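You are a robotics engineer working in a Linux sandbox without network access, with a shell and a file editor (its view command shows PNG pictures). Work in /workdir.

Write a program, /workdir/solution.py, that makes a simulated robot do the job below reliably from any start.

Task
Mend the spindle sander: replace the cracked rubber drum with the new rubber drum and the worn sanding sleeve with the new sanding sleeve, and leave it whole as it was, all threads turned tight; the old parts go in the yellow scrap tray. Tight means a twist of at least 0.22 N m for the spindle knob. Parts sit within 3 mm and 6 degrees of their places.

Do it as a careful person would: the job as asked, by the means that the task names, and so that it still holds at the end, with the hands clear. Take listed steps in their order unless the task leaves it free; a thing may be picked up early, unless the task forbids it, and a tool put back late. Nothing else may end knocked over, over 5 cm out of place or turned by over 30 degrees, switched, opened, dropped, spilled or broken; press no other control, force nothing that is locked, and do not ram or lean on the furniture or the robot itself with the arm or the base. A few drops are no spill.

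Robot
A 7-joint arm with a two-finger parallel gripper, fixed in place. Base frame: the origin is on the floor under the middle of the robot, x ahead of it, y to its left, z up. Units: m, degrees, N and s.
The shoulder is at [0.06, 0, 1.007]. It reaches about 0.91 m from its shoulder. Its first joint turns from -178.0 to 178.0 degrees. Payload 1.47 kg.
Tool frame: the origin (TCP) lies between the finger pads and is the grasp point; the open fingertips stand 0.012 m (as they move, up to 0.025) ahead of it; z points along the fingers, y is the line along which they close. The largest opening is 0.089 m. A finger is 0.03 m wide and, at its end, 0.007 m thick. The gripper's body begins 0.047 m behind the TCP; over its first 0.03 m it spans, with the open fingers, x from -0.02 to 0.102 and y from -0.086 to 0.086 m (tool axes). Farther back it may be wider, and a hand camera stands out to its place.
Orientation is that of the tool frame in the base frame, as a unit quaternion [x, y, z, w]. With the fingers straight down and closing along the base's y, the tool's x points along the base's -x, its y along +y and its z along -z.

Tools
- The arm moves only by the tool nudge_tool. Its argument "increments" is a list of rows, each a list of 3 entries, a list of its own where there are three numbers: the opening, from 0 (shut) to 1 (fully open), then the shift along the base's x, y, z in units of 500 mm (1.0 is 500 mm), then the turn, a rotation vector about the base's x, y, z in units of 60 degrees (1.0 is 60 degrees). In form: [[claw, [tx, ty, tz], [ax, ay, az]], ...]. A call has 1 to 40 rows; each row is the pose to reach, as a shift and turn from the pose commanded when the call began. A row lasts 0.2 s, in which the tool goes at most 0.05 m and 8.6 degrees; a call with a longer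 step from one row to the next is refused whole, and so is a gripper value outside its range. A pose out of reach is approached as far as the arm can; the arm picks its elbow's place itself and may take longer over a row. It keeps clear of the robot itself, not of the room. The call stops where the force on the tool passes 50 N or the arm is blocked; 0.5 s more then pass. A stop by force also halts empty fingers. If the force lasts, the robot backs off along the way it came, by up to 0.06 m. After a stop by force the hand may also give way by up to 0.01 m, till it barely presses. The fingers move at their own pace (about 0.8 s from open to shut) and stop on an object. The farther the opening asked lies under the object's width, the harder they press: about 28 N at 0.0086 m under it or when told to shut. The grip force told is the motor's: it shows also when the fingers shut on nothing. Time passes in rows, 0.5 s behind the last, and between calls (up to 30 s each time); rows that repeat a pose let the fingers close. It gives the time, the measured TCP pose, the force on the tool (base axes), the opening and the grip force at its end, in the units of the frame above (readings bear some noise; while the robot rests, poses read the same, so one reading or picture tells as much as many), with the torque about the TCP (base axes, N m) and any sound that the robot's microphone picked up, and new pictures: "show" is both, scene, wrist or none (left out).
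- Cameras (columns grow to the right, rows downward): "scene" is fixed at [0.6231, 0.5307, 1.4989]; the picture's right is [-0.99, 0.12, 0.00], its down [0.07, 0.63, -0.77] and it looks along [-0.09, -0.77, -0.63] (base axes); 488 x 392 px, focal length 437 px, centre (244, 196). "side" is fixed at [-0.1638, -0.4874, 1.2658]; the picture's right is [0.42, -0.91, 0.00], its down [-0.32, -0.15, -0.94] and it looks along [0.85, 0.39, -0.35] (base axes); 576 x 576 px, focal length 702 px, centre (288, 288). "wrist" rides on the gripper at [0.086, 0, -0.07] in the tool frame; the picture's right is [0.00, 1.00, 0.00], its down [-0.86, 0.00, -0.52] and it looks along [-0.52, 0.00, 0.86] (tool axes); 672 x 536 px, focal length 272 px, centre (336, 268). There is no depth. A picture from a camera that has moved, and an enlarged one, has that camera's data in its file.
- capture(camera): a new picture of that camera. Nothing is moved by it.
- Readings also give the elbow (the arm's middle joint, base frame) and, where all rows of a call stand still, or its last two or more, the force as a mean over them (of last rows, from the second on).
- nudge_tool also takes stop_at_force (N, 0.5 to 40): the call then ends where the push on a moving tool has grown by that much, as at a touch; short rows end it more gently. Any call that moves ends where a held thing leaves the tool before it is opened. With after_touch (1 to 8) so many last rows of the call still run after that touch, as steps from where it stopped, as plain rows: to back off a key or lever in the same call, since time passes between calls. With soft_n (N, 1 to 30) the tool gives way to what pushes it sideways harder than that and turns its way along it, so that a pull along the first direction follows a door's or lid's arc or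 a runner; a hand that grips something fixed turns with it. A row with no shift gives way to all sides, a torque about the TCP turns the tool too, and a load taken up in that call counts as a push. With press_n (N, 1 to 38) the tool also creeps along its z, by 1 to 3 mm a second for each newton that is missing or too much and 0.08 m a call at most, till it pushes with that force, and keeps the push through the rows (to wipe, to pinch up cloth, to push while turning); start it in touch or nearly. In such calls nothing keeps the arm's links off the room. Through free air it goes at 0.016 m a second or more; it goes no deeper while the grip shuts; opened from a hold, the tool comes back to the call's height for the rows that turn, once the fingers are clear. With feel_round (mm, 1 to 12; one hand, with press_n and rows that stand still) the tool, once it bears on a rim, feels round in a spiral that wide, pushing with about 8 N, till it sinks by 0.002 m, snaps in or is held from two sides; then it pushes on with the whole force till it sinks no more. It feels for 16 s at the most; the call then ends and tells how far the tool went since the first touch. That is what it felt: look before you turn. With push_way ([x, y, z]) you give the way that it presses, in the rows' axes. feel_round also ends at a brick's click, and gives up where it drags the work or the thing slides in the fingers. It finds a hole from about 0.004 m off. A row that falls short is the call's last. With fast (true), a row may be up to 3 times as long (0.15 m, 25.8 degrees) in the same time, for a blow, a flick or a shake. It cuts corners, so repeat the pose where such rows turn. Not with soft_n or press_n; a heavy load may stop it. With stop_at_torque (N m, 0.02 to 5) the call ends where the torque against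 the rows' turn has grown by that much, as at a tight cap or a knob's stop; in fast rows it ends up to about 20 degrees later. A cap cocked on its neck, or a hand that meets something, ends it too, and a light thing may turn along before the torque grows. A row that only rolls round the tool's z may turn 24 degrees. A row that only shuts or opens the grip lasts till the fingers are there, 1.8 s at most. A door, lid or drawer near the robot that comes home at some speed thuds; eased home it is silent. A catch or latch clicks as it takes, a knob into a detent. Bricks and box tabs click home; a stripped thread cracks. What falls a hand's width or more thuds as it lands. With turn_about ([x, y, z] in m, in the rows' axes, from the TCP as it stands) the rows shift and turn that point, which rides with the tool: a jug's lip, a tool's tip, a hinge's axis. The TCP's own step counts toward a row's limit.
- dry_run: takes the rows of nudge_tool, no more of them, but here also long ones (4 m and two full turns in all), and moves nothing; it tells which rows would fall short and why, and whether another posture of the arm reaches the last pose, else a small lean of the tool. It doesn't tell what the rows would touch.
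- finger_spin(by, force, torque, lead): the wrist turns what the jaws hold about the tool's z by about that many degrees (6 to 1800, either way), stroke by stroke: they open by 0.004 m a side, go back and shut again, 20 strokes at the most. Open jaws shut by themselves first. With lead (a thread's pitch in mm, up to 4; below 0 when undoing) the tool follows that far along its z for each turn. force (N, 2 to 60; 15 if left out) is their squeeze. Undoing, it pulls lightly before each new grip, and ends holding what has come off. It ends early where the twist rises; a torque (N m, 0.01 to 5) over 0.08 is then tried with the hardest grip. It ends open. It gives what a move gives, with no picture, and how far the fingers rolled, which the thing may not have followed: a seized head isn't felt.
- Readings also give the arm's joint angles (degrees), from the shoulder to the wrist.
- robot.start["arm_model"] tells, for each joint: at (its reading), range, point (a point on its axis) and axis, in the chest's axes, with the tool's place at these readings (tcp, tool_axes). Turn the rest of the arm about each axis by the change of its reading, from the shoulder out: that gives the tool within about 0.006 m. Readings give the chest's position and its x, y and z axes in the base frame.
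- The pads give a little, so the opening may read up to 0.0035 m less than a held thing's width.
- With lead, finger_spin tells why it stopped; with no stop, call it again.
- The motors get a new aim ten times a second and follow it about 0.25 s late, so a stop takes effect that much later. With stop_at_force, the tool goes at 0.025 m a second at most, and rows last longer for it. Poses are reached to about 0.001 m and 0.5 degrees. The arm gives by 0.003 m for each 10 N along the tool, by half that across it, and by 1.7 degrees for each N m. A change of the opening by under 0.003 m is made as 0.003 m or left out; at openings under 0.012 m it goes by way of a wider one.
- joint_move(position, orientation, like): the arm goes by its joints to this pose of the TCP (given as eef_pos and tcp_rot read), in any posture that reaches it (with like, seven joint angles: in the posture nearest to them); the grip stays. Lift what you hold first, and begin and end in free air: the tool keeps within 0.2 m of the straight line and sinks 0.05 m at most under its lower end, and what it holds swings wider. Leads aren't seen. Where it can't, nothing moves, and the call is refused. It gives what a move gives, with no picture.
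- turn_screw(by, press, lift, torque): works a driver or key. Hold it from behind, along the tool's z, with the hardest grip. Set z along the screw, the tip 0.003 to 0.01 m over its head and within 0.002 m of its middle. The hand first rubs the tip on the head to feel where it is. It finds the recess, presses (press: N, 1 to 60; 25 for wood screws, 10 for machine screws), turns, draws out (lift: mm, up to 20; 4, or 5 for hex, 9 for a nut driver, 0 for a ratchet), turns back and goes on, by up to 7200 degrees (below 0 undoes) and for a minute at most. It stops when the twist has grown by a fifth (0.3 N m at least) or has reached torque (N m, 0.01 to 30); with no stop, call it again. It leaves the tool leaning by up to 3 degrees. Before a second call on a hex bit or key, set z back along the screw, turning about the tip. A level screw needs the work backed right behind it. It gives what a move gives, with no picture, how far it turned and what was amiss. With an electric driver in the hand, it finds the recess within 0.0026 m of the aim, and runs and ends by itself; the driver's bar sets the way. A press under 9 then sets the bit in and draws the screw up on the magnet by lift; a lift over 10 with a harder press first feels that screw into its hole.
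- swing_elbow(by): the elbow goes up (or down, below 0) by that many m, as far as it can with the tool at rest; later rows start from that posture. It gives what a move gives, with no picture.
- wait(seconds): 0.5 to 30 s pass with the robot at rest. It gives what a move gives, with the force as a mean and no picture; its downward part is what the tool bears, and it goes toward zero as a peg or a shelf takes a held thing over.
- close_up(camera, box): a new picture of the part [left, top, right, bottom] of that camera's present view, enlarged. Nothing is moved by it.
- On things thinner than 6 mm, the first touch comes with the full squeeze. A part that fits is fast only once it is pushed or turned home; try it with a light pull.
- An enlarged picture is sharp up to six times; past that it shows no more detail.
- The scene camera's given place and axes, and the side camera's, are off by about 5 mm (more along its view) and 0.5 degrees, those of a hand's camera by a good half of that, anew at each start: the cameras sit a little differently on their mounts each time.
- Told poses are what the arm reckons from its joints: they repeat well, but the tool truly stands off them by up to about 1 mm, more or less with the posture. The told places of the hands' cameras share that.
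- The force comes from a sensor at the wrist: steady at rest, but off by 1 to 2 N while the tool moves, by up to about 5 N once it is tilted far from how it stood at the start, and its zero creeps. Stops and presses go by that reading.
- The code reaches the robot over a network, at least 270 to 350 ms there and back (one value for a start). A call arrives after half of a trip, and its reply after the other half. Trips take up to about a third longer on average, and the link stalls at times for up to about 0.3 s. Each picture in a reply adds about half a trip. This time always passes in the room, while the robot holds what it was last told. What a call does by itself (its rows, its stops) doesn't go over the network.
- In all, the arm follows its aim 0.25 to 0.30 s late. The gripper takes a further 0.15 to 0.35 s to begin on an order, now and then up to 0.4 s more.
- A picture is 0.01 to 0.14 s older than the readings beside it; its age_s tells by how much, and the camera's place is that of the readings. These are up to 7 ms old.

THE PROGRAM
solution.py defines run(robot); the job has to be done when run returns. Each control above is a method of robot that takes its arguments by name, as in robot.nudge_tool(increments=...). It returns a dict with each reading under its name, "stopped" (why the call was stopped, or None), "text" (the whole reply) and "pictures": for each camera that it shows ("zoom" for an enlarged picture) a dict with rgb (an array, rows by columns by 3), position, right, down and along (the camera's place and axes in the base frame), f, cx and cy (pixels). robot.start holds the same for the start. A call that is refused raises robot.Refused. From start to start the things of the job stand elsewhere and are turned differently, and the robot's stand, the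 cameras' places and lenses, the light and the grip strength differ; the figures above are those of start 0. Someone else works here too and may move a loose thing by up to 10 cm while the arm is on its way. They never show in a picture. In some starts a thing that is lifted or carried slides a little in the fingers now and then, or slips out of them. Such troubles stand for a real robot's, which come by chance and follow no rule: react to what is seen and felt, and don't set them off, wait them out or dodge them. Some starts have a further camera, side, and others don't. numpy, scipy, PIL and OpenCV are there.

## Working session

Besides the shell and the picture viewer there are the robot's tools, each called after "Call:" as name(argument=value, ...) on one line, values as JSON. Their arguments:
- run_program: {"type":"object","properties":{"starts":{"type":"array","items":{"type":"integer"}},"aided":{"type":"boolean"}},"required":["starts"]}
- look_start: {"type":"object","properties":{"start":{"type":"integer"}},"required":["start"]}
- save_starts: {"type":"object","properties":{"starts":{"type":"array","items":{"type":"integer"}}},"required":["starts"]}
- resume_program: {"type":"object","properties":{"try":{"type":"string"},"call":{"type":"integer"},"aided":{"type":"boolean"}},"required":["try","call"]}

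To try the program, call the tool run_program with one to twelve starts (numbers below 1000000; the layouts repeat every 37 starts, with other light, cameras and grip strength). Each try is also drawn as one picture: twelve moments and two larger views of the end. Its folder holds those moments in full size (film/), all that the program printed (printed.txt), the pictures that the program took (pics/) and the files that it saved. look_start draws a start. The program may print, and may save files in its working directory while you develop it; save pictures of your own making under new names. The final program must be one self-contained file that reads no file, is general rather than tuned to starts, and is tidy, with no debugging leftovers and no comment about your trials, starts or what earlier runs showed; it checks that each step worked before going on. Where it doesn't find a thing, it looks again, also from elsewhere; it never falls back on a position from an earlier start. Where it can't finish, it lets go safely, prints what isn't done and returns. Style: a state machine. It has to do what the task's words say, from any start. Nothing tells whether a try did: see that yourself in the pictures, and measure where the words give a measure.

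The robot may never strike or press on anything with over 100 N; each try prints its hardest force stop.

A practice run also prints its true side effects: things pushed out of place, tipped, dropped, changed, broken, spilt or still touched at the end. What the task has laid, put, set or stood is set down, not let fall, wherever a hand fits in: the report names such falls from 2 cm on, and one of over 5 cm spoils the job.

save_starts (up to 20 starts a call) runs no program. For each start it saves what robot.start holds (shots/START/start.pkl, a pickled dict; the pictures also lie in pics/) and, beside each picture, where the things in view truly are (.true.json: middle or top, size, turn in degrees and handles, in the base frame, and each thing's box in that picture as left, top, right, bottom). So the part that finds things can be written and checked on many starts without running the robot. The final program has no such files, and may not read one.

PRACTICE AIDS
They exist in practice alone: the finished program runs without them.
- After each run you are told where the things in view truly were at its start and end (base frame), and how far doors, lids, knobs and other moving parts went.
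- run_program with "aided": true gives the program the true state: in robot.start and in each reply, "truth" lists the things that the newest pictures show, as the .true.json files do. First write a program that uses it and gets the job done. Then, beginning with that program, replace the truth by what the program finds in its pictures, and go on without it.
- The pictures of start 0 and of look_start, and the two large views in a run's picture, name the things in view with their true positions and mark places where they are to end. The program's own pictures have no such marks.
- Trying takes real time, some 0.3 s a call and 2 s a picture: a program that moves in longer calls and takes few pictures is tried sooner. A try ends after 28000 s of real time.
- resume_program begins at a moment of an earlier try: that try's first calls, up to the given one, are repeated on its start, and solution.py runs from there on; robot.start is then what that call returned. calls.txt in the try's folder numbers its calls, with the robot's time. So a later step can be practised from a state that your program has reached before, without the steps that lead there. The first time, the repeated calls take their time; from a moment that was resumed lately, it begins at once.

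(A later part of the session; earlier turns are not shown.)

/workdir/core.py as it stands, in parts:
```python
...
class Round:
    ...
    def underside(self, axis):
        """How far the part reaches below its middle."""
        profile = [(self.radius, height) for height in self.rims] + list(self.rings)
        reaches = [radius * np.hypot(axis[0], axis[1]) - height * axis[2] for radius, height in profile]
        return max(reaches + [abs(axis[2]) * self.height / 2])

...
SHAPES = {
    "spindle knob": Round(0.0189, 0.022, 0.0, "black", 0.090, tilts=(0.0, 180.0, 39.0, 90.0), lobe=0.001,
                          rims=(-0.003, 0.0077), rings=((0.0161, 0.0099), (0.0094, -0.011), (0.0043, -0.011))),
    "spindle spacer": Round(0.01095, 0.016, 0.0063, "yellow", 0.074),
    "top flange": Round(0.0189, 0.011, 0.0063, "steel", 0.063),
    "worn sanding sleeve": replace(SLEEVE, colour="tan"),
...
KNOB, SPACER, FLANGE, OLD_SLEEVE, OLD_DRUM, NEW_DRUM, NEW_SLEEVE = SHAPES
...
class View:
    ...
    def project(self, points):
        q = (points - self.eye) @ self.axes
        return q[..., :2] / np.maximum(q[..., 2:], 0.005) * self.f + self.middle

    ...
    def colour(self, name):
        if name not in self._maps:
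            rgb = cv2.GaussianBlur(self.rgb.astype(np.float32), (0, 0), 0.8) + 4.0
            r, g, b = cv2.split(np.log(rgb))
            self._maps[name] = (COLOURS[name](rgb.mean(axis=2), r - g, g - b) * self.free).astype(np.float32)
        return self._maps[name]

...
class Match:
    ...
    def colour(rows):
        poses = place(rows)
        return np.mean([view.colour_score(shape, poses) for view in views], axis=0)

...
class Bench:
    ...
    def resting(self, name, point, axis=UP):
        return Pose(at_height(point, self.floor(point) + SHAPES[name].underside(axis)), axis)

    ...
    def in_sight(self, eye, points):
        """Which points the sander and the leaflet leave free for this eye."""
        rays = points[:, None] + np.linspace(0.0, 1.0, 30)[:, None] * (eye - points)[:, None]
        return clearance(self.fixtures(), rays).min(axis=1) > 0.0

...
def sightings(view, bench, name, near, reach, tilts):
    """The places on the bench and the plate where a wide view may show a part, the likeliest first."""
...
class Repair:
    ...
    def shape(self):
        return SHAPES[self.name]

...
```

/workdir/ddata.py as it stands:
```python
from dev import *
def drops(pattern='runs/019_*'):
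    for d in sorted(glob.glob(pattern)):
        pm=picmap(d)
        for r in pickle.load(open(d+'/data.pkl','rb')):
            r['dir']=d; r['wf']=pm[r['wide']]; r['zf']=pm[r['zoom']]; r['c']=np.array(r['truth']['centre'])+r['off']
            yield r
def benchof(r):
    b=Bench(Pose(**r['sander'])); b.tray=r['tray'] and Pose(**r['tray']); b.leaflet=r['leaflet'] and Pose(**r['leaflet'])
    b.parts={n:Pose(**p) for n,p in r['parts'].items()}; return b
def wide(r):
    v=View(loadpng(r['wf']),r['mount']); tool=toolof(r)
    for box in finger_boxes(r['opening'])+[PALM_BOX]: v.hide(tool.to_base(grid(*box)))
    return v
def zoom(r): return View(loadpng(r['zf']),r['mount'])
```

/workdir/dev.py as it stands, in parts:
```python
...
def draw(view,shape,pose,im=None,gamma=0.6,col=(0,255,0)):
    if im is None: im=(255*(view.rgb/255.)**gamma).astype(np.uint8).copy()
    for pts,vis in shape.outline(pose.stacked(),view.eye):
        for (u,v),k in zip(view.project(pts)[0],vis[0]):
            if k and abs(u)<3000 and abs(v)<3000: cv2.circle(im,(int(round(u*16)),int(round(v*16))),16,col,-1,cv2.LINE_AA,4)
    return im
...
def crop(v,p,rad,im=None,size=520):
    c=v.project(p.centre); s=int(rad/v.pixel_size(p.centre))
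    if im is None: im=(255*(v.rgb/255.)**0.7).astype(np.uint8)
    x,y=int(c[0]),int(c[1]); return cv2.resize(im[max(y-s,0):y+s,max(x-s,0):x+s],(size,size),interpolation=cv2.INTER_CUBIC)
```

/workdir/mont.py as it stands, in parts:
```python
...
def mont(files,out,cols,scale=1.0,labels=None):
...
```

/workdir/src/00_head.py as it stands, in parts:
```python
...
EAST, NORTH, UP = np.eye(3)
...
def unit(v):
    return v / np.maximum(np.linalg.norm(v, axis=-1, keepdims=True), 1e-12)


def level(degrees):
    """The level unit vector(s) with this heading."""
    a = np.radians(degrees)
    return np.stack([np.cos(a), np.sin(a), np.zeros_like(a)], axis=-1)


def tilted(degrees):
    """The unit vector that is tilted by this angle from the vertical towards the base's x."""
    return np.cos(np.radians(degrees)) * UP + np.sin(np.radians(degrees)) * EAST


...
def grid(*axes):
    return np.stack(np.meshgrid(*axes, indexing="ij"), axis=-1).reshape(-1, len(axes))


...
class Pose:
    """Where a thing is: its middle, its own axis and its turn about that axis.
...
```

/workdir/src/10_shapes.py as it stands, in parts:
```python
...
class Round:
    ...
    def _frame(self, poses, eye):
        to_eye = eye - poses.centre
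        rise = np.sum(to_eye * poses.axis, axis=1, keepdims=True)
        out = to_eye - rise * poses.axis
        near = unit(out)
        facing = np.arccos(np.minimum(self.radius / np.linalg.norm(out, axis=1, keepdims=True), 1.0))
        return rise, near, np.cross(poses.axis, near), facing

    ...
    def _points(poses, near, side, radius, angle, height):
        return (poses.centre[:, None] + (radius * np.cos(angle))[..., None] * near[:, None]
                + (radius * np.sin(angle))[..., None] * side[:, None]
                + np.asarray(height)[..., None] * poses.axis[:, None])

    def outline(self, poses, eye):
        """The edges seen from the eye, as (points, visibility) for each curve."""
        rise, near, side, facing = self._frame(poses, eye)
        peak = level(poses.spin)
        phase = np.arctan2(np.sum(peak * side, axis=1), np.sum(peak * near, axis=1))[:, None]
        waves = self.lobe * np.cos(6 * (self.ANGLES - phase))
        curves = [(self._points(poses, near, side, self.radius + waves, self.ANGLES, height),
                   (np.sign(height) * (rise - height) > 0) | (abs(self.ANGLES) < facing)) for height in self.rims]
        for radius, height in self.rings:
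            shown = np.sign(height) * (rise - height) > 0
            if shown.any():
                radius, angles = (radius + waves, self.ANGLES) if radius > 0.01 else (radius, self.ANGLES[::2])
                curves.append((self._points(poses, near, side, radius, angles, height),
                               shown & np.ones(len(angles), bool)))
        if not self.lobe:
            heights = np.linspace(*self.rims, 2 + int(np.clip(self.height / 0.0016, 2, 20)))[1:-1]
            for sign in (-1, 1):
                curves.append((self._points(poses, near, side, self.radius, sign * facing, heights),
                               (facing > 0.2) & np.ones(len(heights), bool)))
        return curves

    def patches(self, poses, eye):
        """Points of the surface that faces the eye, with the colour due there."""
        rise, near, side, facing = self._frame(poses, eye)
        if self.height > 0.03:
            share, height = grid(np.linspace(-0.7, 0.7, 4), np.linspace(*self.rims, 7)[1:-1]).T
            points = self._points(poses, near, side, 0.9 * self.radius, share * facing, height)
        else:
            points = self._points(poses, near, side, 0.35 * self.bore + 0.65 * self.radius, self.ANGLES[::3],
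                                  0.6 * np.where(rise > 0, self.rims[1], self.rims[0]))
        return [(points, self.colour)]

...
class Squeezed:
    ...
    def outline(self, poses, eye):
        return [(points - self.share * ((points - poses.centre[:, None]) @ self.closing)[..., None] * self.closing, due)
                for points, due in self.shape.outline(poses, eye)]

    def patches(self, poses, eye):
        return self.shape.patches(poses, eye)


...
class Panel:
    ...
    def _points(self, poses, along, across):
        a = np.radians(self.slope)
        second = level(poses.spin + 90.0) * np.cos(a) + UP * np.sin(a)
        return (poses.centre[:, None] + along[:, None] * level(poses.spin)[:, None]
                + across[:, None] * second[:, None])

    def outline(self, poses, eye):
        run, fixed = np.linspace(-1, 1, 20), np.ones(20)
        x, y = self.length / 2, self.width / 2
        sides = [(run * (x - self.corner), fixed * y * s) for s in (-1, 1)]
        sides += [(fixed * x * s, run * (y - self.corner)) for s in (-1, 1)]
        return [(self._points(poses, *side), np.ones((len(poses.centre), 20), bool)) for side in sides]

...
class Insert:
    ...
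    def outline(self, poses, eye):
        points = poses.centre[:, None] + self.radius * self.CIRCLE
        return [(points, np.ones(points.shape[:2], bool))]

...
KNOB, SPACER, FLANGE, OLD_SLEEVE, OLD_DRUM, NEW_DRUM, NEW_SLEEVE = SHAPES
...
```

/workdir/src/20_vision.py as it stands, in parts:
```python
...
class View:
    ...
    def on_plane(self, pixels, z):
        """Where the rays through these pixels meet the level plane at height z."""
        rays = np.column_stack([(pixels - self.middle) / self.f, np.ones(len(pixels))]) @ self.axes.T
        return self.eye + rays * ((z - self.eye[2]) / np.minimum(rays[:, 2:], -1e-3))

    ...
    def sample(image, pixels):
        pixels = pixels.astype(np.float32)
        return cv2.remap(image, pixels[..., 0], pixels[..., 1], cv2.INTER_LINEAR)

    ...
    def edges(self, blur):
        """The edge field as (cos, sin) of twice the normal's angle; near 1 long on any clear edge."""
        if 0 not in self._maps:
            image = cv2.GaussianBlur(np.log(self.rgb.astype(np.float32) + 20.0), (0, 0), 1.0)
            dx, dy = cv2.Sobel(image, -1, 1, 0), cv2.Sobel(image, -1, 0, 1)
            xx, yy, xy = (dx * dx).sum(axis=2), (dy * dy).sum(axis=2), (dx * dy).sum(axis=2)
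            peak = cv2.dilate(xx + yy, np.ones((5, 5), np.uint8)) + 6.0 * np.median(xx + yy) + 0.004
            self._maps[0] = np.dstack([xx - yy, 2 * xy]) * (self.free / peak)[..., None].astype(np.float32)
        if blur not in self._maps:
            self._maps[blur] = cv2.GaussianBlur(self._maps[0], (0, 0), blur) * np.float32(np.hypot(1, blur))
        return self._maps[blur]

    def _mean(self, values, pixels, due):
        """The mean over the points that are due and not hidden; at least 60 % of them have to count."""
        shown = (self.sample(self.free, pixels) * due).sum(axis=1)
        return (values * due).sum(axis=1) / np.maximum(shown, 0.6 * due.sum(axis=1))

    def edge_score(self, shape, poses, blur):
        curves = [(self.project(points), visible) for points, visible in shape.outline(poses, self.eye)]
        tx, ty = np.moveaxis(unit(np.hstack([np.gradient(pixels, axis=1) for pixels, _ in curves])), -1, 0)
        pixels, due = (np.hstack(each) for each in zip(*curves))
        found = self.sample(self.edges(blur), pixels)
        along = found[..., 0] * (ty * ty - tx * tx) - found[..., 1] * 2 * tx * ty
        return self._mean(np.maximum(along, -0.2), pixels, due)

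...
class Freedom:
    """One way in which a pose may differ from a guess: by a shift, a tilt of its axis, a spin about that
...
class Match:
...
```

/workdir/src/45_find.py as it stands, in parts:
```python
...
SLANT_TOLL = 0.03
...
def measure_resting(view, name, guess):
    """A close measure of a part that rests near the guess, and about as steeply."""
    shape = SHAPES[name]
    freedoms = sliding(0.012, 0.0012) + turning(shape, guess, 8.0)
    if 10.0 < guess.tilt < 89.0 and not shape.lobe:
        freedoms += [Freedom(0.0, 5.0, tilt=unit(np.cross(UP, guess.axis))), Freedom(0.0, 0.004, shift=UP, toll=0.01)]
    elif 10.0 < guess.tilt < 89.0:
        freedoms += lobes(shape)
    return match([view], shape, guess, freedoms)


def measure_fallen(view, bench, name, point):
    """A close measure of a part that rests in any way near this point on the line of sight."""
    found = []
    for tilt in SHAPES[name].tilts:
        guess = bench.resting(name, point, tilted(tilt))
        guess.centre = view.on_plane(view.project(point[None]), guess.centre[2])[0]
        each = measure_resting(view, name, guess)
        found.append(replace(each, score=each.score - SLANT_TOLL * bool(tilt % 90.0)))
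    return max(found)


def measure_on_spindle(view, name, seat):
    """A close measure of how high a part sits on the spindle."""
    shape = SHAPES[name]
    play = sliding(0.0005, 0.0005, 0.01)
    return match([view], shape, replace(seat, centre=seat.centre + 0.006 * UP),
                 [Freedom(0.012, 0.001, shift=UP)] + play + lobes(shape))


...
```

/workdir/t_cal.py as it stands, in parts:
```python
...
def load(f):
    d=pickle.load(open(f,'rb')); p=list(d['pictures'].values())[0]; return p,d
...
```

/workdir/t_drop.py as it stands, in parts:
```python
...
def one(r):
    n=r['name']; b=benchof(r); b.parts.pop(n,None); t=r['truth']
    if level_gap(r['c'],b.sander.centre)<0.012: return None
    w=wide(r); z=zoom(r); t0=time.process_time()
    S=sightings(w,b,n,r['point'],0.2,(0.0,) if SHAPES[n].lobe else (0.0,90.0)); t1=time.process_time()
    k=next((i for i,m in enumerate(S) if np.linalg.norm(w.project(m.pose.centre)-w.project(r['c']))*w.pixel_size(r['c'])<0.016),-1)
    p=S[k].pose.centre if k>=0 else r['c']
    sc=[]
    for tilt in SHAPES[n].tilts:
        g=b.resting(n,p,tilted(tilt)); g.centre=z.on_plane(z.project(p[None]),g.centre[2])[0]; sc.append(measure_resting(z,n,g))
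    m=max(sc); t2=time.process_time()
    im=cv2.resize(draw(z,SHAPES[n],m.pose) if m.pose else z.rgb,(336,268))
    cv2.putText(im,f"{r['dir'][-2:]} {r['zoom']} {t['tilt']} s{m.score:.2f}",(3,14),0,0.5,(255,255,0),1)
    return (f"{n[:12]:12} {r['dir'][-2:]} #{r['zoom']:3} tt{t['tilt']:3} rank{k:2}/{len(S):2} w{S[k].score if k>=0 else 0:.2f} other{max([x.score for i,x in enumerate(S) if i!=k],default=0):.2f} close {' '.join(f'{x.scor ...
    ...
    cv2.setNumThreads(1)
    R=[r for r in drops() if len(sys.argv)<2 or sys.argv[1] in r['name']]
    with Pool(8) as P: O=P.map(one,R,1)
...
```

```bash
cd /workdir && cat > t_false.py <<'E'
from ddata import *
import sys
keys=[tuple(a.split(':')) for a in sys.argv[1:]]
ims=[]
for r in drops():
    if (r['dir'][-2:],str(r['zoom'])) not in keys: continue
    n=r['name']; b=benchof(r); b.parts.pop(n,None); w=wide(r)
    S=sightings(w,b,n,r['point'],0.2,(0.0,) if SHAPES[n].lobe else (0.0,90.0))
    im=(255*(w.rgb/255.)**0.7).astype(np.uint8); im[w.free==0]//=2
    for i,m in enumerate(S[:6]):
        draw(w,SHAPES[n],m.pose,im,col=(0,255,0)); x,y=w.project(m.pose.centre).astype(int); cv2.putText(im,f'{i}:{m.score:.2f}',(x+10,y-12),0,0.5,(255,0,255),2)
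    cv2.putText(im,n,(5,20),0,0.6,(255,255,0),2); ims.append(im)
mont(ims,'v/a.png',3,0.8)
E
python3 t_false.py 14:211 15:102 16:77 22:160 22:134 24:163
```

```text
(no output)
```

View /workdir/v/a.png

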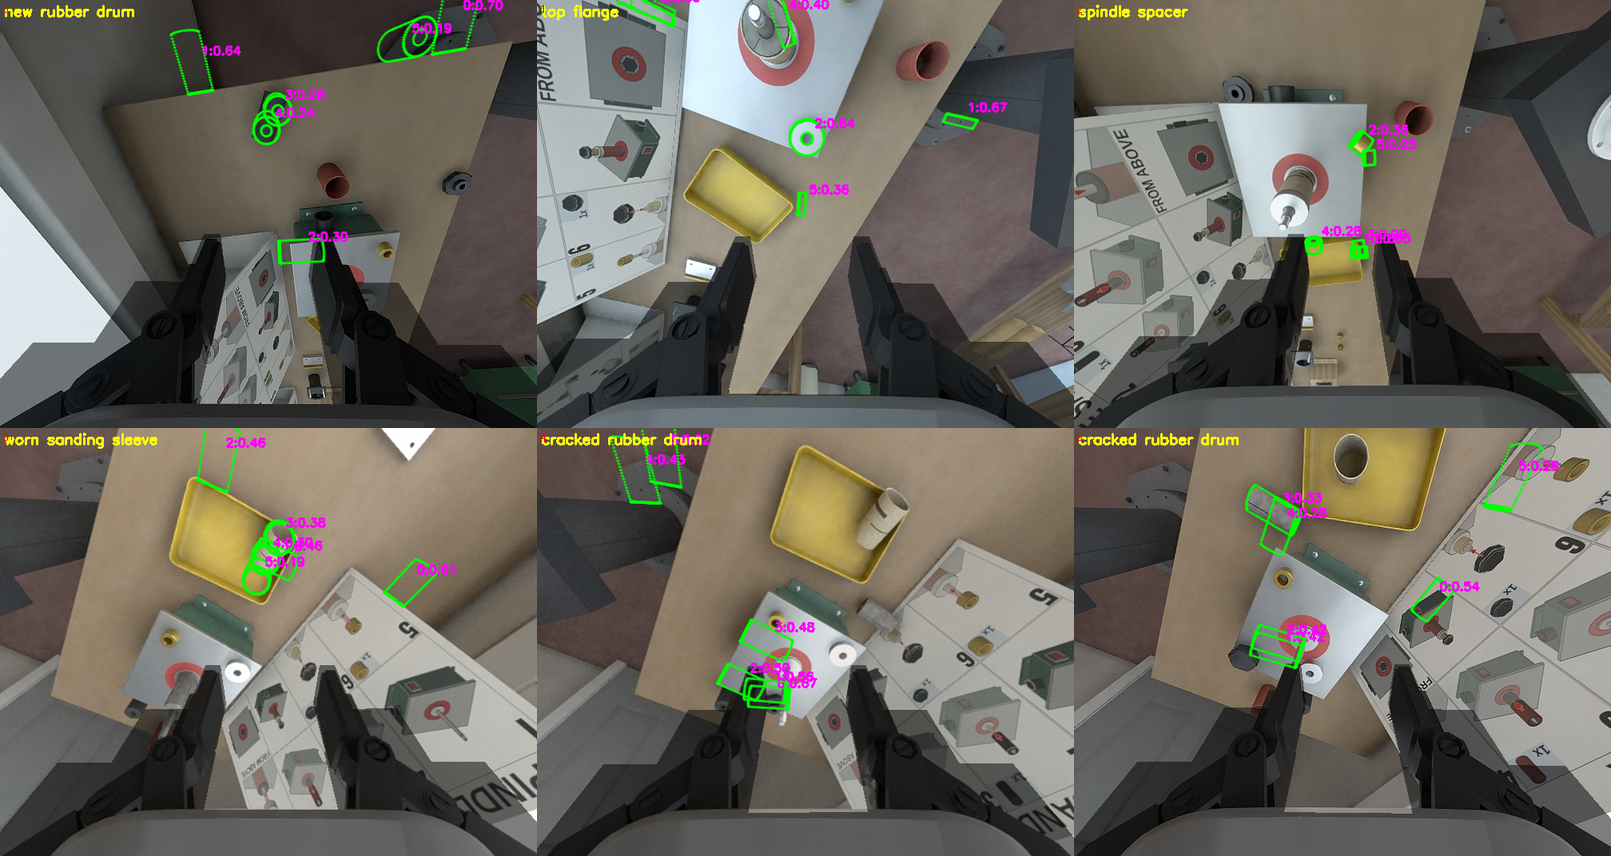

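```bash
cd /workdir && python3 - <<'E'
s=open('src/10_shapes.py').read()
a=s.index('    def outline(self, poses, eye):\n        """The edges seen'); b=s.index('    def patches(self, poses, eye):\n        """Points of the surface')
s=s[:a]+'''    def outline(self, poses, eye):
        """The edges seen from the eye, as (points, weights) for each curve."""
        rise, near, side, facing = self._frame(poses, eye)
        distance = np.linalg.norm(eye - poses.centre, axis=1, keepdims=True)
        peak = level(poses.spin)
        phase = np.arctan2(np.sum(peak * side, axis=1), np.sum(peak * near, axis=1))[:, None]
        waves = self.lobe * np.cos(6 * (self.ANGLES - phase))

        def openness(height):
            """0 for a face that is turned away or seen edge on, 1 for one in full view."""
            return np.clip(3.0 * np.sign(height) * (rise - height) / distance, 0.0, 1.0)

        curves = [(self._points(poses, near, side, self.radius + waves, self.ANGLES, height),
                   np.maximum(openness(height), abs(self.ANGLES) < facing)) for height in self.rims]
        for radius, height in self.rings:
            if openness(height).any():
                radius, angles = (radius + waves, self.ANGLES) if radius > 0.01 else (radius, self.ANGLES[::2])
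                curves.append((self._points(poses, near, side, radius, angles, height),
                               openness(height) * np.full(len(angles), 0.7)))
        if not self.lobe:
            heights = np.linspace(*self.rims, 2 + int(8 * self.height / self.radius))[1:-1]
            for sign in (-1, 1):
                curves.append((self._points(poses, near, side, self.radius, sign * facing, heights),
                               np.clip(2.0 * facing - 0.4, 0.0, 1.0) * np.ones(len(heights))))
        return curves

'''+s[b:]
s=s.replace("np.ones((len(poses.centre), 20), bool))","np.ones((len(poses.centre), 20)))").replace("np.ones(points.shape[:2], bool))","np.ones(points.shape[:2]))")
s=s.replace('''        return [(points - self.share * ((points - poses.centre[:, None]) @ self.closing)[..., None] * self.closing, due)
                for points, due in self.shape.outline(poses, eye)]''','''        flatten = self.share * np.outer(self.closing, self.closing)
        return [(points - (points - poses.centre[:, None]) @ flatten, weights)
                for points, weights in self.shape.outline(poses, eye)]''')
open('src/10_shapes.py','w').write(s)
s=open('src/20_vision.py').read()
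s=s.replace('''    def _mean(self, values, pixels, due):
        """The mean over the points that are due and not hidden; at least 60 % of them have to count."""
        shown = (self.sample(self.free, pixels) * due).sum(axis=1)
        return (values * due).sum(axis=1) / np.maximum(shown, 0.6 * due.sum(axis=1))
''','''    def _mean(self, values, pixels, weights):
        """The weighted mean over the points that are not hidden; at least 60 % of them have to count."""
        shown = (self.sample(self.free, pixels) * weights).sum(axis=1)
        return (values * weights).sum(axis=1) / np.maximum(shown, 0.6 * weights.sum(axis=1))
''').replace("[(self.project(points), visible) for points, visible in","[(self.project(points), weights) for points, weights in").replace("pixels, due = (np.hstack","pixels, weights = (np.hstack").replace("-0.2), pixels, due)","-0.2), pixels, weights)")
open('src/20_vision.py','w').write(s)
s=open('t_drop.py').read()
s=s.replace("R=[r for r in drops() if len(sys.argv)<2 or sys.argv[1] in r['name']]","R=[r for r in drops() if (r['truth']['tilt']%180>5 or r['dir'][-2:] in ('13','15') or r['name']==KNOB) and (len(sys.argv)<2 or sys.argv[1] in r['name'])]").replace('Pool(8)','Pool(2)')
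open('t_drop.py','w').write(s)
E
export OMP_NUM_THREADS=1 OPENBLAS_NUM_THREADS=1; time python3 t_drop.py > v/drop.txt; cut -c1-115 v/drop.txt | sed 's/ close//; s/other/o/; s/rank//'
```

```text
cracked rubb 13 #213 tt 90  0/17 w0.52 o0.33 0.09 0.60 0.50 0.31 tilt90 err[0 0 1] 2+2s
cracked rubb 13 #217 tt 90  0/13 w0.52 o0.41 0.08 0.58 0.40 0.27 tilt90 err[ 0 -1  1] 2+2s
cracked rubb 14 #176 tt 90  0/13 w0.56 o0.41 0.19 0.64 0.36 0.40 tilt90 err[0 0 0] 2+2s
cracked rubb 14 #180 tt 90  0/12 w0.54 o0.39 0.23 0.56 0.46 0.30 tilt90 err[0 0 0] 2+2s
cracked rubb 15 #162 tt  0  0/14 w0.60 o0.43 0.71 0.21 0.22 0.19 tilt0 err[ 0 -1  0] 3+2s
cracked rubb 15 #166 tt  0  0/17 w0.62 o0.37 0.66 0.16 0.18 0.17 tilt0 err[ 1 -1  0] 3+2s
cracked rubb 16 #151 tt 90  0/13 w0.41 o0.36 0.23 0.32 0.25 0.25 tilt90 err[-1  3  0] 2+2s
cracked rubb 16 #155 tt 90  0/16 w0.45 o0.40 0.17 0.42 0.37 0.27 tilt90 err[0 0 0] 2+2s
cracked rubb 18 #182 tt 90  1/12 w0.48 o0.50 0.20 0.50 0.32 0.32 tilt90 err[-1  0  0] 2+2s
cracked rubb 18 #186 tt 90  0/ 9 w0.40 o0.29 0.13 0.45 0.33 0.30 tilt90 err[0 0 0] 2+2s
cracked rubb 19 #219 tt 90  0/11 w0.42 o0.34 0.18 0.42 0.33 0.32 tilt90 err[-1  0  0] 2+2s
cracked rubb 19 #223 tt 90  0/12 w0.48 o0.39 0.12 0.55 0.40 0.33 tilt90 err[0 0 0] 2+2s
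cracked rubb 21 #198 tt 91  0/12 w0.58 o0.43 0.12 0.60 0.41 0.25 tilt90 err[0 0 0] 2+2s
cracked rubb 21 #202 tt 91  0/14 w0.54 o0.28 0.08 0.64 0.33 0.25 tilt90 err[0 0 0] 2+2s
cracked rubb 22 #160 tt102  4/17 w0.30 o0.38 0.10 0.26 0.44 0.27 tilt74 err[ 1 -1 -1] 2+2s
cracked rubb 22 #164 tt102  0/14 w0.46 o0.45 0.16 0.39 0.41 0.25 tilt79 err[0 0 0] 2+2s
cracked rubb 24 #163 tt 90  0/15 w0.41 o0.35 0.14 0.48 0.40 0.31 tilt90 err[0 0 0] 2+2s
cracked rubb 24 #167 tt 90  0/12 w0.51 o0.41 0.23 0.48 0.37 0.28 tilt90 err[0 0 0] 2+2s
cracked rubb 25 #156 tt 90 -1/16 w0.00 o0.29 0.00 0.00 0.00 0.00 tilt-1 err 2+0s
cracked rubb 25 #160 tt 90  0/11 w0.42 o0.31 0.19 0.39 0.39 0.27 tilt79 err[1 1 6] 1+2s
new rubber d 13 #242 tt 90  0/ 7 w0.70 o0.31 0.14 0.66 0.40 0.33 tilt90 err[0 0 1] 1+2s
new rubber d 13 #246 tt 90  0/ 8 w0.65 o0.25 0.13 0.63 0.46 0.34 tilt90 err[0 0 1] 2+2s
new rubber d 14 #207 tt 90  0/12 w0.58 o0.35 0.14 0.64 0.36 0.29 tilt90 err[1 1 1] 1+2s
new rubber d 14 #211 tt 90  0/ 9 w0.67 o0.42 0.26 0.66 0.32 0.32 tilt90 err[0 0 1] 2+2s
new rubber d 15 #190 tt  0  0/10 w0.70 o0.34 0.65 0.10 0.09 0.15 tilt0 err[1 0 0] 2+2s
new rubber d 15 #194 tt  0  0/ 6 w0.68 o0.44 0.66 0.10 0.12 0.15 tilt0 err[1 1 0] 2+2s
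new rubber d 16 #182 tt 90  0/ 7 w0.67 o0.25 0.15 0.62 0.46 0.33 tilt90 err[1 0 1] 2+2s
new rubber d 16 #186 tt 90  0/ 7 w0.71 o0.30 0.15 0.63 0.47 0.33 tilt90 err[1 0 1] 2+2s
new rubber d 19 #256 tt 90  0/ 4 w0.58 o0.31 0.17 0.62 0.37 0.40 tilt90 err[0 0 1] 1+2s
new rubber d 19 #260 tt 90  0/ 4 w0.63 o0.23 0.15 0.54 0.38 0.36 tilt90 err[0 1 1] 1+2s
new rubber d 22 #192 tt 90  0/ 7 w0.65 o0.40 0.17 0.64 0.37 0.34 tilt90 err[1 0 1] 1+2s
new rubber d 22 #196 tt 90  0/11 w0.71 o0.26 0.09 0.61 0.42 0.26 tilt90 err[1 0 1] 2+2s
new rubber d 24 #192 tt 90  0/ 5 w0.41 o0.36 0.30 0.36 0.32 0.19 tilt90 err[0 2 1] 1+2s
new rubber d 24 #196 tt 90  0/ 5 w0.69 o0.35 0.25 0.61 0.42 0.27 tilt90 err[0 0 1] 2+2s
new sanding  13 #275 tt 90  0/ 6 w0.67 o0.26 0.08 0.59 0.42 0.24 tilt90 err[ 0 -1  1] 1+2s
new sanding  13 #279 tt 90  0/ 9 w0.66 o0.42 0.06 0.63 0.37 0.21 tilt90 err[ 1 -1  1] 1+2s
new sanding  15 #222 tt 90  0/ 6 w0.62 o0.38 0.14 0.63 0.44 0.30 tilt90 err[1 0 1] 1+2s
new sanding  15 #226 tt 90  0/ 4 w0.68 o0.29 0.10 0.67 0.38 0.26 tilt90 err[0 0 1] 1+2s
new sanding  21 #265 tt 90  0/ 7 w0.55 o0.18 0.14 0.56 0.29 0.29 tilt90 err[0 0 1] 1+2s
new sanding  21 #269 tt 90  0/ 7 w0.54 o0.20 0.10 0.55 0.27 0.21 tilt90 err[ 0 -1  1] 1+2s
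new sanding  24 #221 tt 90  0/ 5 w0.61 o0.32 0.12 0.57 0.42 0.24 tilt90 err[-1  0  0] 1+2s
new sanding  24 #225 tt 90  0/ 4 w0.67 o0.33 0.08 0.58 0.32 0.25 tilt90 err[ 0 -1  0] 1+2s
new sanding  25 #209 tt 90  0/ 5 w0.59 o0.23 0.11 0.59 0.44 0.29 tilt90 err[ 1 -1  1] 1+2s
new sanding  25 #213 tt 90  0/ 3 w0.66 o0.22 0.21 0.66 0.43 0.23 tilt90 err[0 0 1] 1+2s
new sanding  26 #333 tt 90  0/ 4 w0.62 o0.27 0.17 0.59 0.38 0.26 tilt90 err[1 0 1] 1+3s
new sanding  26 #337 tt 90  0/ 5 w0.58 o0.29 0.18 0.60 0.47 0.25 tilt90 err[ 1 -1  1] 1+2s
spindle knob 13 # 57 tt  0  0/ 4 w0.54 o0.18 0.59 0.24 0.30 0.18 tilt0 err[0 0 0] 1+3s
spindle knob 13 # 61 tt  0  0/ 3 w0.56 o0.20 0.54 0.24 0.30 0.16 tilt0 err[1 0 0] 0+3s
spindle knob 14 # 54 tt180  1/ 6 w0.35 o0.39 0.31 0.41 0.25 0.19 tilt180 err[1 0 0] 0+3s
spindle knob 14 # 59 tt180  0/ 6 w0.42 o0.17 0.35 0.52 0.31 0.23 tilt180 err[1 0 0] 1+3s
spindle knob 16 # 52 tt180 -1/ 5 w0.00 o0.22 0.05 0.04 0.08 0.10 tilt90 err[-11  -7   8] 0+1s
spindle knob 16 # 56 tt180  0/ 2 w0.35 o0.21 0.30 0.48 0.27 0.23 tilt180 err[0 0 0] 0+3s
spindle knob 17 # 58 tt  0  0/ 4 w0.54 o0.18 0.55 0.25 0.34 0.30 tilt0 err[0 0 0] 0+3s
spindle knob 17 # 62 tt  0  0/ 3 w0.55 o0.17 0.53 0.25 0.28 0.31 tilt0 err[-1  0  0] 0+3s
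spindle knob 18 # 55 tt  0  0/ 5 w0.53 o0.43 0.54 0.23 0.29 0.34 tilt0 err[0 0 0] 0+3s
spindle knob 18 # 59 tt  0  0/ 3 w0.48 o0.17 0.53 0.24 0.30 0.22 tilt0 err[0 0 0] 1+3s
spindle knob 22 # 52 tt180  1/ 4 w0.37 o0.42 0.27 0.51 0.34 0.19 tilt180 err[-1  1  0] 0+3s
spindle knob 22 # 56 tt180  0/ 3 w0.40 o0.31 0.29 0.59 0.32 0.31 tilt180 err[-1  0  0] 0+3s
spindle knob 24 # 52 tt  0  0/ 6 w0.53 o0.39 0.54 0.23 0.33 0.33 tilt0 err[0 0 0] 0+3s
spindle knob 24 # 56 tt  0  0/ 1 w0.55 o0.00 0.54 0.24 0.30 0.22 tilt0 err[ 0 -1  0] 0+3s
spindle knob 25 # 55 tt180  0/ 5 w0.19 o0.18 0.28 0.49 0.33 0.22 tilt180 err[ 0 -1  0] 0+3s
spindle knob 25 # 59 tt180  0/ 2 w0.36 o0.33 0.29 0.56 0.27 0.20 tilt180 err[ 0 -1  0] 0+3s
spindle knob 26 # 52 tt 39  0/ 3 w0.37 o0.19 0.26 0.23 0.42 0.23 tilt39 err[0 0 0] 0+3s
spindle knob 26 # 56 tt 39  0/ 2 w0.37 o0.19 0.20 0.17 0.40 0.17 tilt39 err[0 0 0] 0+3s
spindle spac 13 # 84 tt  0  0/ 9 w0.64 o0.40 0.68 0.26 tilt0 err[ 0 -1  0] 3+0s
spindle spac 13 # 88 tt  0  0/ 7 w0.77 o0.43 0.70 0.21 tilt0 err[ 0 -1  0] 2+0s
spindle spac 15 # 79 tt  0  0/ 1 w0.78 o0.00 0.71 0.16 tilt0 err[1 0 0] 1+0s
spindle spac 15 # 83 tt  0  0/ 5 w0.74 o0.22 0.69 0.17 tilt0 err[0 0 0] 2+0s
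spindle spac 16 # 77 tt 90  1/ 8 w0.37 o0.45 0.17 0.44 tilt90 err[ 0 -1  1] 2+1s
spindle spac 16 # 81 tt 90  0/ 3 w0.39 o0.38 0.23 0.44 tilt90 err[-18 -14 -83] 1+1s
spindle spac 19 # 72 tt 90  1/ 8 w0.38 o0.40 0.22 0.44 tilt90 err[0 3 1] 2+1s
spindle spac 19 # 76 tt 90  1/ 6 w0.34 o0.36 0.16 0.34 tilt90 err[-1  1  1] 3+1s
spindle spac 26 # 96 tt 90  0/ 4 w0.44 o0.39 0.22 0.44 tilt90 err[ -3  13 -83] 1+0s
spindle spac 26 #100 tt 90  0/ 5 w0.38 o0.37 0.18 0.42 tilt90 err[0 0 1] 2+0s
top flange   13 #110 tt  0  0/14 w0.69 o0.48 0.57 0.14 tilt0 err[0 0 0] 2+1s
top flange   13 #114 tt  0  0/15 w0.66 o0.29 0.54 0.14 tilt0 err[1 0 0] 2+1s
top flange   15 #102 tt  0  0/13 w0.62 o0.35 0.50 0.18 tilt0 err[0 0 0] 2+1s
top flange   15 #106 tt  0  0/11 w0.68 o0.37 0.50 0.38 tilt0 err[ 1 -1  0] 2+1s
worn sanding 13 #159 tt141  0/15 w0.44 o0.38 0.32 0.39 0.37 0.32 tilt90 err[-11   4 -33] 3+2s
worn sanding 13 #163 tt141  0/12 w0.37 o0.35 0.23 0.34 0.30 0.32 tilt90 err[ 12  -8 -33] 3+2s
worn sanding 14 #127 tt 64  0/10 w0.34 o0.29 0.28 0.30 0.56 0.36 tilt63 err[0 0 1] 4+2s
worn sanding 14 #131 tt 64  0/11 w0.37 o0.32 0.18 0.37 0.54 0.34 tilt63 err[1 1 1] 3+2s
worn sanding 15 #132 tt  0  0/12 w0.37 o0.35 0.57 0.18 0.24 0.36 tilt0 err[ 1 -1 -1] 3+2s
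worn sanding 15 #136 tt  0  1/14 w0.30 o0.41 0.51 0.15 0.23 0.34 tilt0 err[ 0 -1 -1] 3+1s
worn sanding 16 #124 tt 90  0/15 w0.54 o0.29 0.16 0.58 0.40 0.28 tilt90 err[ 0 -1  1] 3+2s
worn sanding 16 #128 tt 90  0/15 w0.52 o0.46 0.22 0.57 0.40 0.28 tilt90 err[ 0 -1  1] 3+2s
worn sanding 18 #153 tt114  0/12 w0.39 o0.28 0.18 0.36 0.57 0.32 tilt65 err[-1  0  1] 3+2s
worn sanding 18 #157 tt114  0/ 5 w0.34 o0.32 0.24 0.31 0.55 0.30 tilt65 err[-1  0  1] 3+2s
worn sanding 19 #168 tt 90 -1/13 w0.00 o0.38 0.00 0.00 0.00 0.00 tilt-1 err 3+0s
worn sanding 19 #172 tt 90  0/11 w0.47 o0.34 0.15 0.53 0.42 0.29 tilt90 err[ 0 -1  0] 4+2s
worn sanding 21 #149 tt 90  0/ 7 w0.50 o0.29 0.18 0.54 0.44 0.25 tilt90 err[0 0 0] 4+2s
worn sanding 21 #153 tt 90  0/ 8 w0.57 o0.28 0.12 0.57 0.30 0.25 tilt90 err[0 0 0] 3+2s
worn sanding 22 #130 tt120  0/ 8 w0.39 o0.39 0.24 0.39 0.61 0.31 tilt62 err[-1  0  1] 4+2s
worn sanding 22 #134 tt120  1/ 8 w0.37 o0.41 0.32 0.35 0.64 0.49 tilt59 err[0 0 2] 4+2s
worn sanding 25 #132 tt 90  0/ 8 w0.50 o0.34 0.10 0.57 0.48 0.32 tilt90 err[1 0 1] 4+2s
worn sanding 25 #136 tt 90  0/12 w0.54 o0.40 0.23 0.56 0.47 0.26 tilt90 err[ 1 -1  1] 4+2s
real	3m3.983s
user	5m56.083s
sys	0m8.139s
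```

```bash
cd /workdir && python3 - <<'E'
from ddata import *
D=pickle.load(open('v/drop.pkl','rb')); ims=[]
for r,o in D:
    if (r['name']==SPACER and r['truth']['tilt']==90) or (r['dir'][-2:],r['zoom']) in (('13',159),('16',151),('24',192),('26',52),('14',54),('25',160)):
        z=zoom(r); p=Pose(**o[2]); im=draw(z,SHAPES[r['name']],p)
        c=z.colour(SHAPES[r['name']].colour)
        ims.append(np.vstack([crop(z,Pose(r['c']),0.022 if r['name']==SPACER else 0.04,im,300),crop(z,Pose(r['c']),0.022 if r['name']==SPACER else 0.04,np.dstack([(c*255).astype(np.uint8)]*3),300)[::2]]))
mont(ims,'v/a.png',6,0.85)
E
```

```text
(no output)
```

View /workdir/v/a.png

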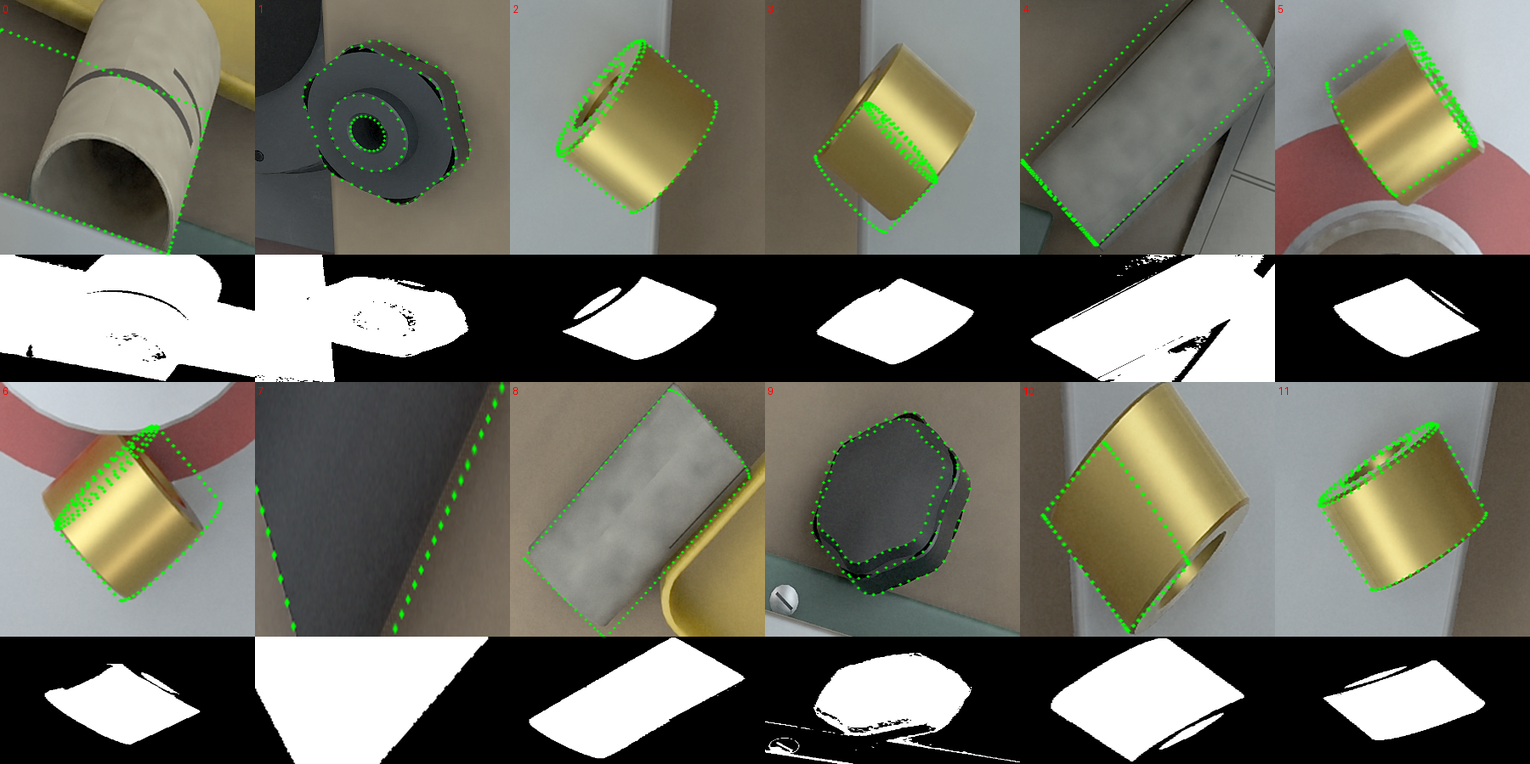

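```bash
cd /workdir && python3 - <<'E'
s=open('src/20_vision.py').read()
s=s.replace('''            peak = cv2.dilate(xx + yy, np.ones((5, 5), np.uint8)) + 6.0 * np.median(xx + yy) + 0.004
            self._maps[0] = np.dstack([xx - yy, 2 * xy]) * (self.free / peak)[..., None].astype(np.float32)
''','''            peak = cv2.dilate(xx + yy, np.ones((5, 5), np.uint8)) + 6.0 * np.median(xx + yy) + 0.004
            shading = cv2.blur(cv2.morphologyEx(xx + yy, cv2.MORPH_OPEN, np.ones((7, 7), np.uint8)), (3, 3))
            gain = self.free * np.clip(1.0 - 1.5 * shading / (xx + yy + 1e-6), 0.0, 1.0) / peak
            self._maps[0] = np.dstack([xx - yy, 2 * xy]) * gain[..., None].astype(np.float32)
''').replace('''near 1 long on any clear edge."""''','''near 1 long on any sharp edge."""''')
open('src/20_vision.py','w').write(s)
s=open('src/45_find.py').read()
a=s.index('def measure_fallen'); b=s.index('def measure_on_spindle')
s=s[:a]+'''def measure_fallen(view, bench, name, point):
    """A close measure of a part that rests in any way on the line of sight to this point."""
    best = Match()
    for floor, tilt in grid([bench.top, bench.sander.centre[2]], SHAPES[name].tilts):
        place = view.on_plane(view.project(point[None]), floor + SHAPES[name].underside(tilted(tilt)))[0]
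        if abs(bench.floor(place) - floor) < 0.01 and bench.in_sight(view.eye, place[None])[0]:
            found = measure_resting(view, name, bench.resting(name, place, tilted(tilt)))
            best = max(best, replace(found, score=found.score - SLANT_TOLL * bool(tilt % 90.0)))
    return best


'''+s[b:]
s=s.replace('''        freedoms += [Freedom(0.0, 5.0, tilt=unit(np.cross(UP, guess.axis))), Freedom(0.0, 0.004, shift=UP, toll=0.01)]''','''        freedoms += [Freedom(0.0, 5.0, tilt=unit(np.cross(UP, guess.axis))), Freedom(0.0, 0.005, shift=UP, toll=0.01)]''')
open('src/45_find.py','w').write(s)
s=open('t_drop.py').read()
a=s.index("    sc=[]"); b=s.index("m=max(sc)")
s=s[:a]+"    sc=[measure_fallen(z,b,n,p)]\n    "+s[b:]
s=s.replace("im=cv2.resize(draw(z,SHAPES[n],m.pose) if m.pose else z.rgb,(336,268))","im=np.zeros((9,9,3),np.uint8)")
open('t_drop.py','w').write(s)
E
export OMP_NUM_THREADS=1 OPENBLAS_NUM_THREADS=1; time python3 t_drop.py > v/drop2.txt; cut -c1-115 v/drop2.txt | sed 's/ close//; s/other/o/; s/rank//' | grep -v "^new"
```

```text
cracked rubb 13 #213 tt 90  0/17 w0.39 o0.31 0.49 tilt90 err[0 0 1] 2+2s
cracked rubb 13 #217 tt 90  0/10 w0.42 o0.41 0.51 tilt90 err[ 0 -1  1] 2+2s
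cracked rubb 14 #176 tt 90  0/13 w0.44 o0.30 0.58 tilt90 err[0 0 0] 2+2s
cracked rubb 14 #180 tt 90  0/14 w0.44 o0.39 0.47 tilt90 err[0 0 0] 2+2s
cracked rubb 15 #162 tt  0  0/12 w0.55 o0.42 0.62 tilt0 err[ 0 -1  0] 3+2s
cracked rubb 15 #166 tt  0  0/16 w0.56 o0.30 0.59 tilt0 err[ 1 -1  0] 3+2s
cracked rubb 16 #151 tt 90  1/15 w0.32 o0.35 0.38 tilt90 err[0 0 0] 2+2s
cracked rubb 16 #155 tt 90  0/16 w0.40 o0.38 0.35 tilt90 err[1 0 0] 2+2s
cracked rubb 18 #182 tt 90  1/11 w0.43 o0.49 0.44 tilt90 err[-1  0  0] 2+2s
cracked rubb 18 #186 tt 90  0/ 8 w0.35 o0.29 0.36 tilt90 err[0 0 0] 2+2s
cracked rubb 19 #219 tt 90  3/13 w0.29 o0.33 0.39 tilt90 err[0 1 0] 2+2s
cracked rubb 19 #223 tt 90  2/10 w0.36 o0.50 0.48 tilt90 err[0 0 0] 2+2s
cracked rubb 21 #198 tt 91  0/11 w0.55 o0.42 0.56 tilt90 err[0 0 0] 2+2s
cracked rubb 21 #202 tt 91  0/14 w0.52 o0.28 0.62 tilt90 err[0 0 0] 2+2s
cracked rubb 22 #160 tt102 10/18 w0.21 o0.40 0.36 tilt74 err[ 1 -1 -1] 2+2s
cracked rubb 22 #164 tt102  1/18 w0.40 o0.43 0.32 tilt79 err[0 0 0] 2+2s
cracked rubb 24 #163 tt 90  1/12 w0.34 o0.35 0.40 tilt90 err[0 0 0] 2+2s
cracked rubb 24 #167 tt 90  0/13 w0.45 o0.40 0.43 tilt90 err[0 0 0] 2+2s
cracked rubb 25 #156 tt 90 -1/17 w0.00 o0.25 0.00 tilt-1 err 2+0s
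cracked rubb 25 #160 tt 90  0/ 7 w0.36 o0.28 0.30 tilt90 err[-1  0  0] 1+2s
spindle knob 13 # 57 tt  0  0/ 3 w0.51 o0.20 0.58 tilt0 err[0 0 0] 1+3s
spindle knob 13 # 61 tt  0  0/ 2 w0.54 o0.19 0.52 tilt0 err[1 0 0] 0+3s
spindle knob 14 # 54 tt180  1/ 3 w0.33 o0.39 0.39 tilt180 err[1 0 0] 1+3s
spindle knob 14 # 59 tt180  0/ 5 w0.40 o0.18 0.49 tilt180 err[1 0 0] 1+3s
spindle knob 16 # 52 tt180 -1/ 5 w0.00 o0.21 0.07 tilt90 err[-24  36  92] 1+1s
spindle knob 16 # 56 tt180  0/ 2 w0.31 o0.28 0.43 tilt180 err[0 0 0] 0+3s
spindle knob 17 # 58 tt  0  0/ 4 w0.53 o0.18 0.53 tilt0 err[0 0 0] 1+3s
spindle knob 17 # 62 tt  0  0/ 1 w0.54 o0.00 0.52 tilt0 err[-1  0  0] 0+3s
spindle knob 18 # 55 tt  0  0/ 5 w0.51 o0.43 0.52 tilt0 err[0 0 0] 1+3s
spindle knob 18 # 59 tt  0  0/ 2 w0.47 o0.15 0.51 tilt0 err[0 0 0] 1+3s
spindle knob 22 # 52 tt180  1/ 4 w0.36 o0.41 0.46 tilt180 err[-1  1  0] 0+3s
spindle knob 22 # 56 tt180  0/ 2 w0.38 o0.29 0.54 tilt180 err[-1  0  0] 0+3s
spindle knob 24 # 52 tt  0  0/ 4 w0.51 o0.39 0.52 tilt0 err[0 0 0] 1+3s
spindle knob 24 # 56 tt  0  0/ 1 w0.53 o0.00 0.52 tilt0 err[ 0 -1  0] 0+3s
spindle knob 25 # 55 tt180  0/ 3 w0.19 o0.18 0.45 tilt180 err[ 0 -1  0] 1+3s
spindle knob 25 # 59 tt180  0/ 2 w0.35 o0.31 0.51 tilt180 err[ 0 -1  0] 0+3s
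spindle knob 26 # 52 tt 39  0/ 3 w0.36 o0.18 0.37 tilt39 err[0 0 0] 0+3s
spindle knob 26 # 56 tt 39  0/ 2 w0.36 o0.17 0.36 tilt39 err[0 0 0] 0+3s
spindle spac 13 # 84 tt  0  0/ 8 w0.54 o0.25 0.63 tilt0 err[ 0 -1  0] 3+0s
spindle spac 13 # 88 tt  0  0/ 8 w0.67 o0.31 0.65 tilt0 err[ 0 -1  0] 2+0s
spindle spac 15 # 79 tt  0  0/ 1 w0.68 o0.00 0.66 tilt0 err[1 0 0] 1+0s
spindle spac 15 # 83 tt  0  0/ 6 w0.64 o0.20 0.63 tilt0 err[0 0 0] 2+0s
spindle spac 16 # 77 tt 90  1/ 8 w0.28 o0.32 0.40 tilt90 err[ 0 -1  1] 2+0s
spindle spac 16 # 81 tt 90  0/ 3 w0.33 o0.30 0.40 tilt90 err[-1 -1  1] 1+1s
spindle spac 19 # 72 tt 90  0/ 5 w0.32 o0.26 0.43 tilt90 err[1 1 1] 2+1s
spindle spac 19 # 76 tt 90  0/ 6 w0.29 o0.28 0.43 tilt90 err[1 0 1] 3+0s
spindle spac 26 # 96 tt 90  0/ 3 w0.31 o0.23 0.42 tilt90 err[ 0 -1  1] 1+1s
spindle spac 26 #100 tt 90  0/ 3 w0.33 o0.31 0.37 tilt90 err[0 0 1] 2+1s
top flange   13 #110 tt  0  0/11 w0.68 o0.47 0.56 tilt0 err[0 0 0] 2+1s
top flange   13 #114 tt  0  0/11 w0.65 o0.25 0.53 tilt0 err[1 0 0] 2+1s
top flange   15 #102 tt  0  0/12 w0.61 o0.60 0.49 tilt0 err[0 0 0] 2+1s
top flange   15 #106 tt  0  0/13 w0.66 o0.38 0.49 tilt0 err[ 1 -1  0] 2+1s
worn sanding 13 #159 tt141  0/15 w0.40 o0.36 0.34 tilt90 err[-11   4 -33] 3+2s
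worn sanding 13 #163 tt141  1/ 9 w0.34 o0.39 0.29 tilt90 err[ 13  -9 -33] 3+2s
worn sanding 14 #127 tt 64  0/ 8 w0.30 o0.29 0.42 tilt74 err[1 3 1] 4+2s
worn sanding 14 #131 tt 64  1/ 8 w0.29 o0.29 0.48 tilt63 err[1 1 1] 4+2s
worn sanding 15 #132 tt  0  1/12 w0.32 o0.35 0.51 tilt0 err[ 1 -1 -1] 3+2s
worn sanding 15 #136 tt  0 -1/10 w0.00 o0.45 0.49 tilt0 err[ 0 -1 -1] 3+2s
worn sanding 16 #124 tt 90  0/10 w0.49 o0.28 0.55 tilt90 err[0 0 1] 3+2s
worn sanding 16 #128 tt 90  1/13 w0.41 o0.43 0.50 tilt90 err[-1 -1  1] 3+2s
worn sanding 18 #153 tt114  0/ 8 w0.36 o0.25 0.51 tilt65 err[-1  0  1] 3+2s
worn sanding 18 #157 tt114  0/ 8 w0.31 o0.27 0.49 tilt65 err[-1  0  1] 3+2s
worn sanding 19 #168 tt 90 -1/11 w0.00 o0.38 0.00 tilt-1 err 3+0s
worn sanding 19 #172 tt 90  0/ 9 w0.40 o0.32 0.49 tilt90 err[ 0 -1  0] 4+2s
worn sanding 21 #149 tt 90  0/ 8 w0.46 o0.27 0.50 tilt90 err[0 0 0] 4+2s
worn sanding 21 #153 tt 90  0/ 6 w0.51 o0.26 0.53 tilt90 err[0 0 0] 4+2s
worn sanding 22 #130 tt120  0/ 8 w0.36 o0.30 0.56 tilt62 err[-1  0  1] 4+2s
worn sanding 22 #134 tt120  1/10 w0.30 o0.38 0.57 tilt59 err[0 0 2] 4+2s
worn sanding 25 #132 tt 90  0/ 9 w0.43 o0.25 0.52 tilt90 err[1 0 1] 4+2s
worn sanding 25 #136 tt 90  0/12 w0.48 o0.33 0.53 tilt90 err[ 1 -1  1] 4+2s
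real	3m8.571s
user	6m2.358s
sys	0m10.087s
```

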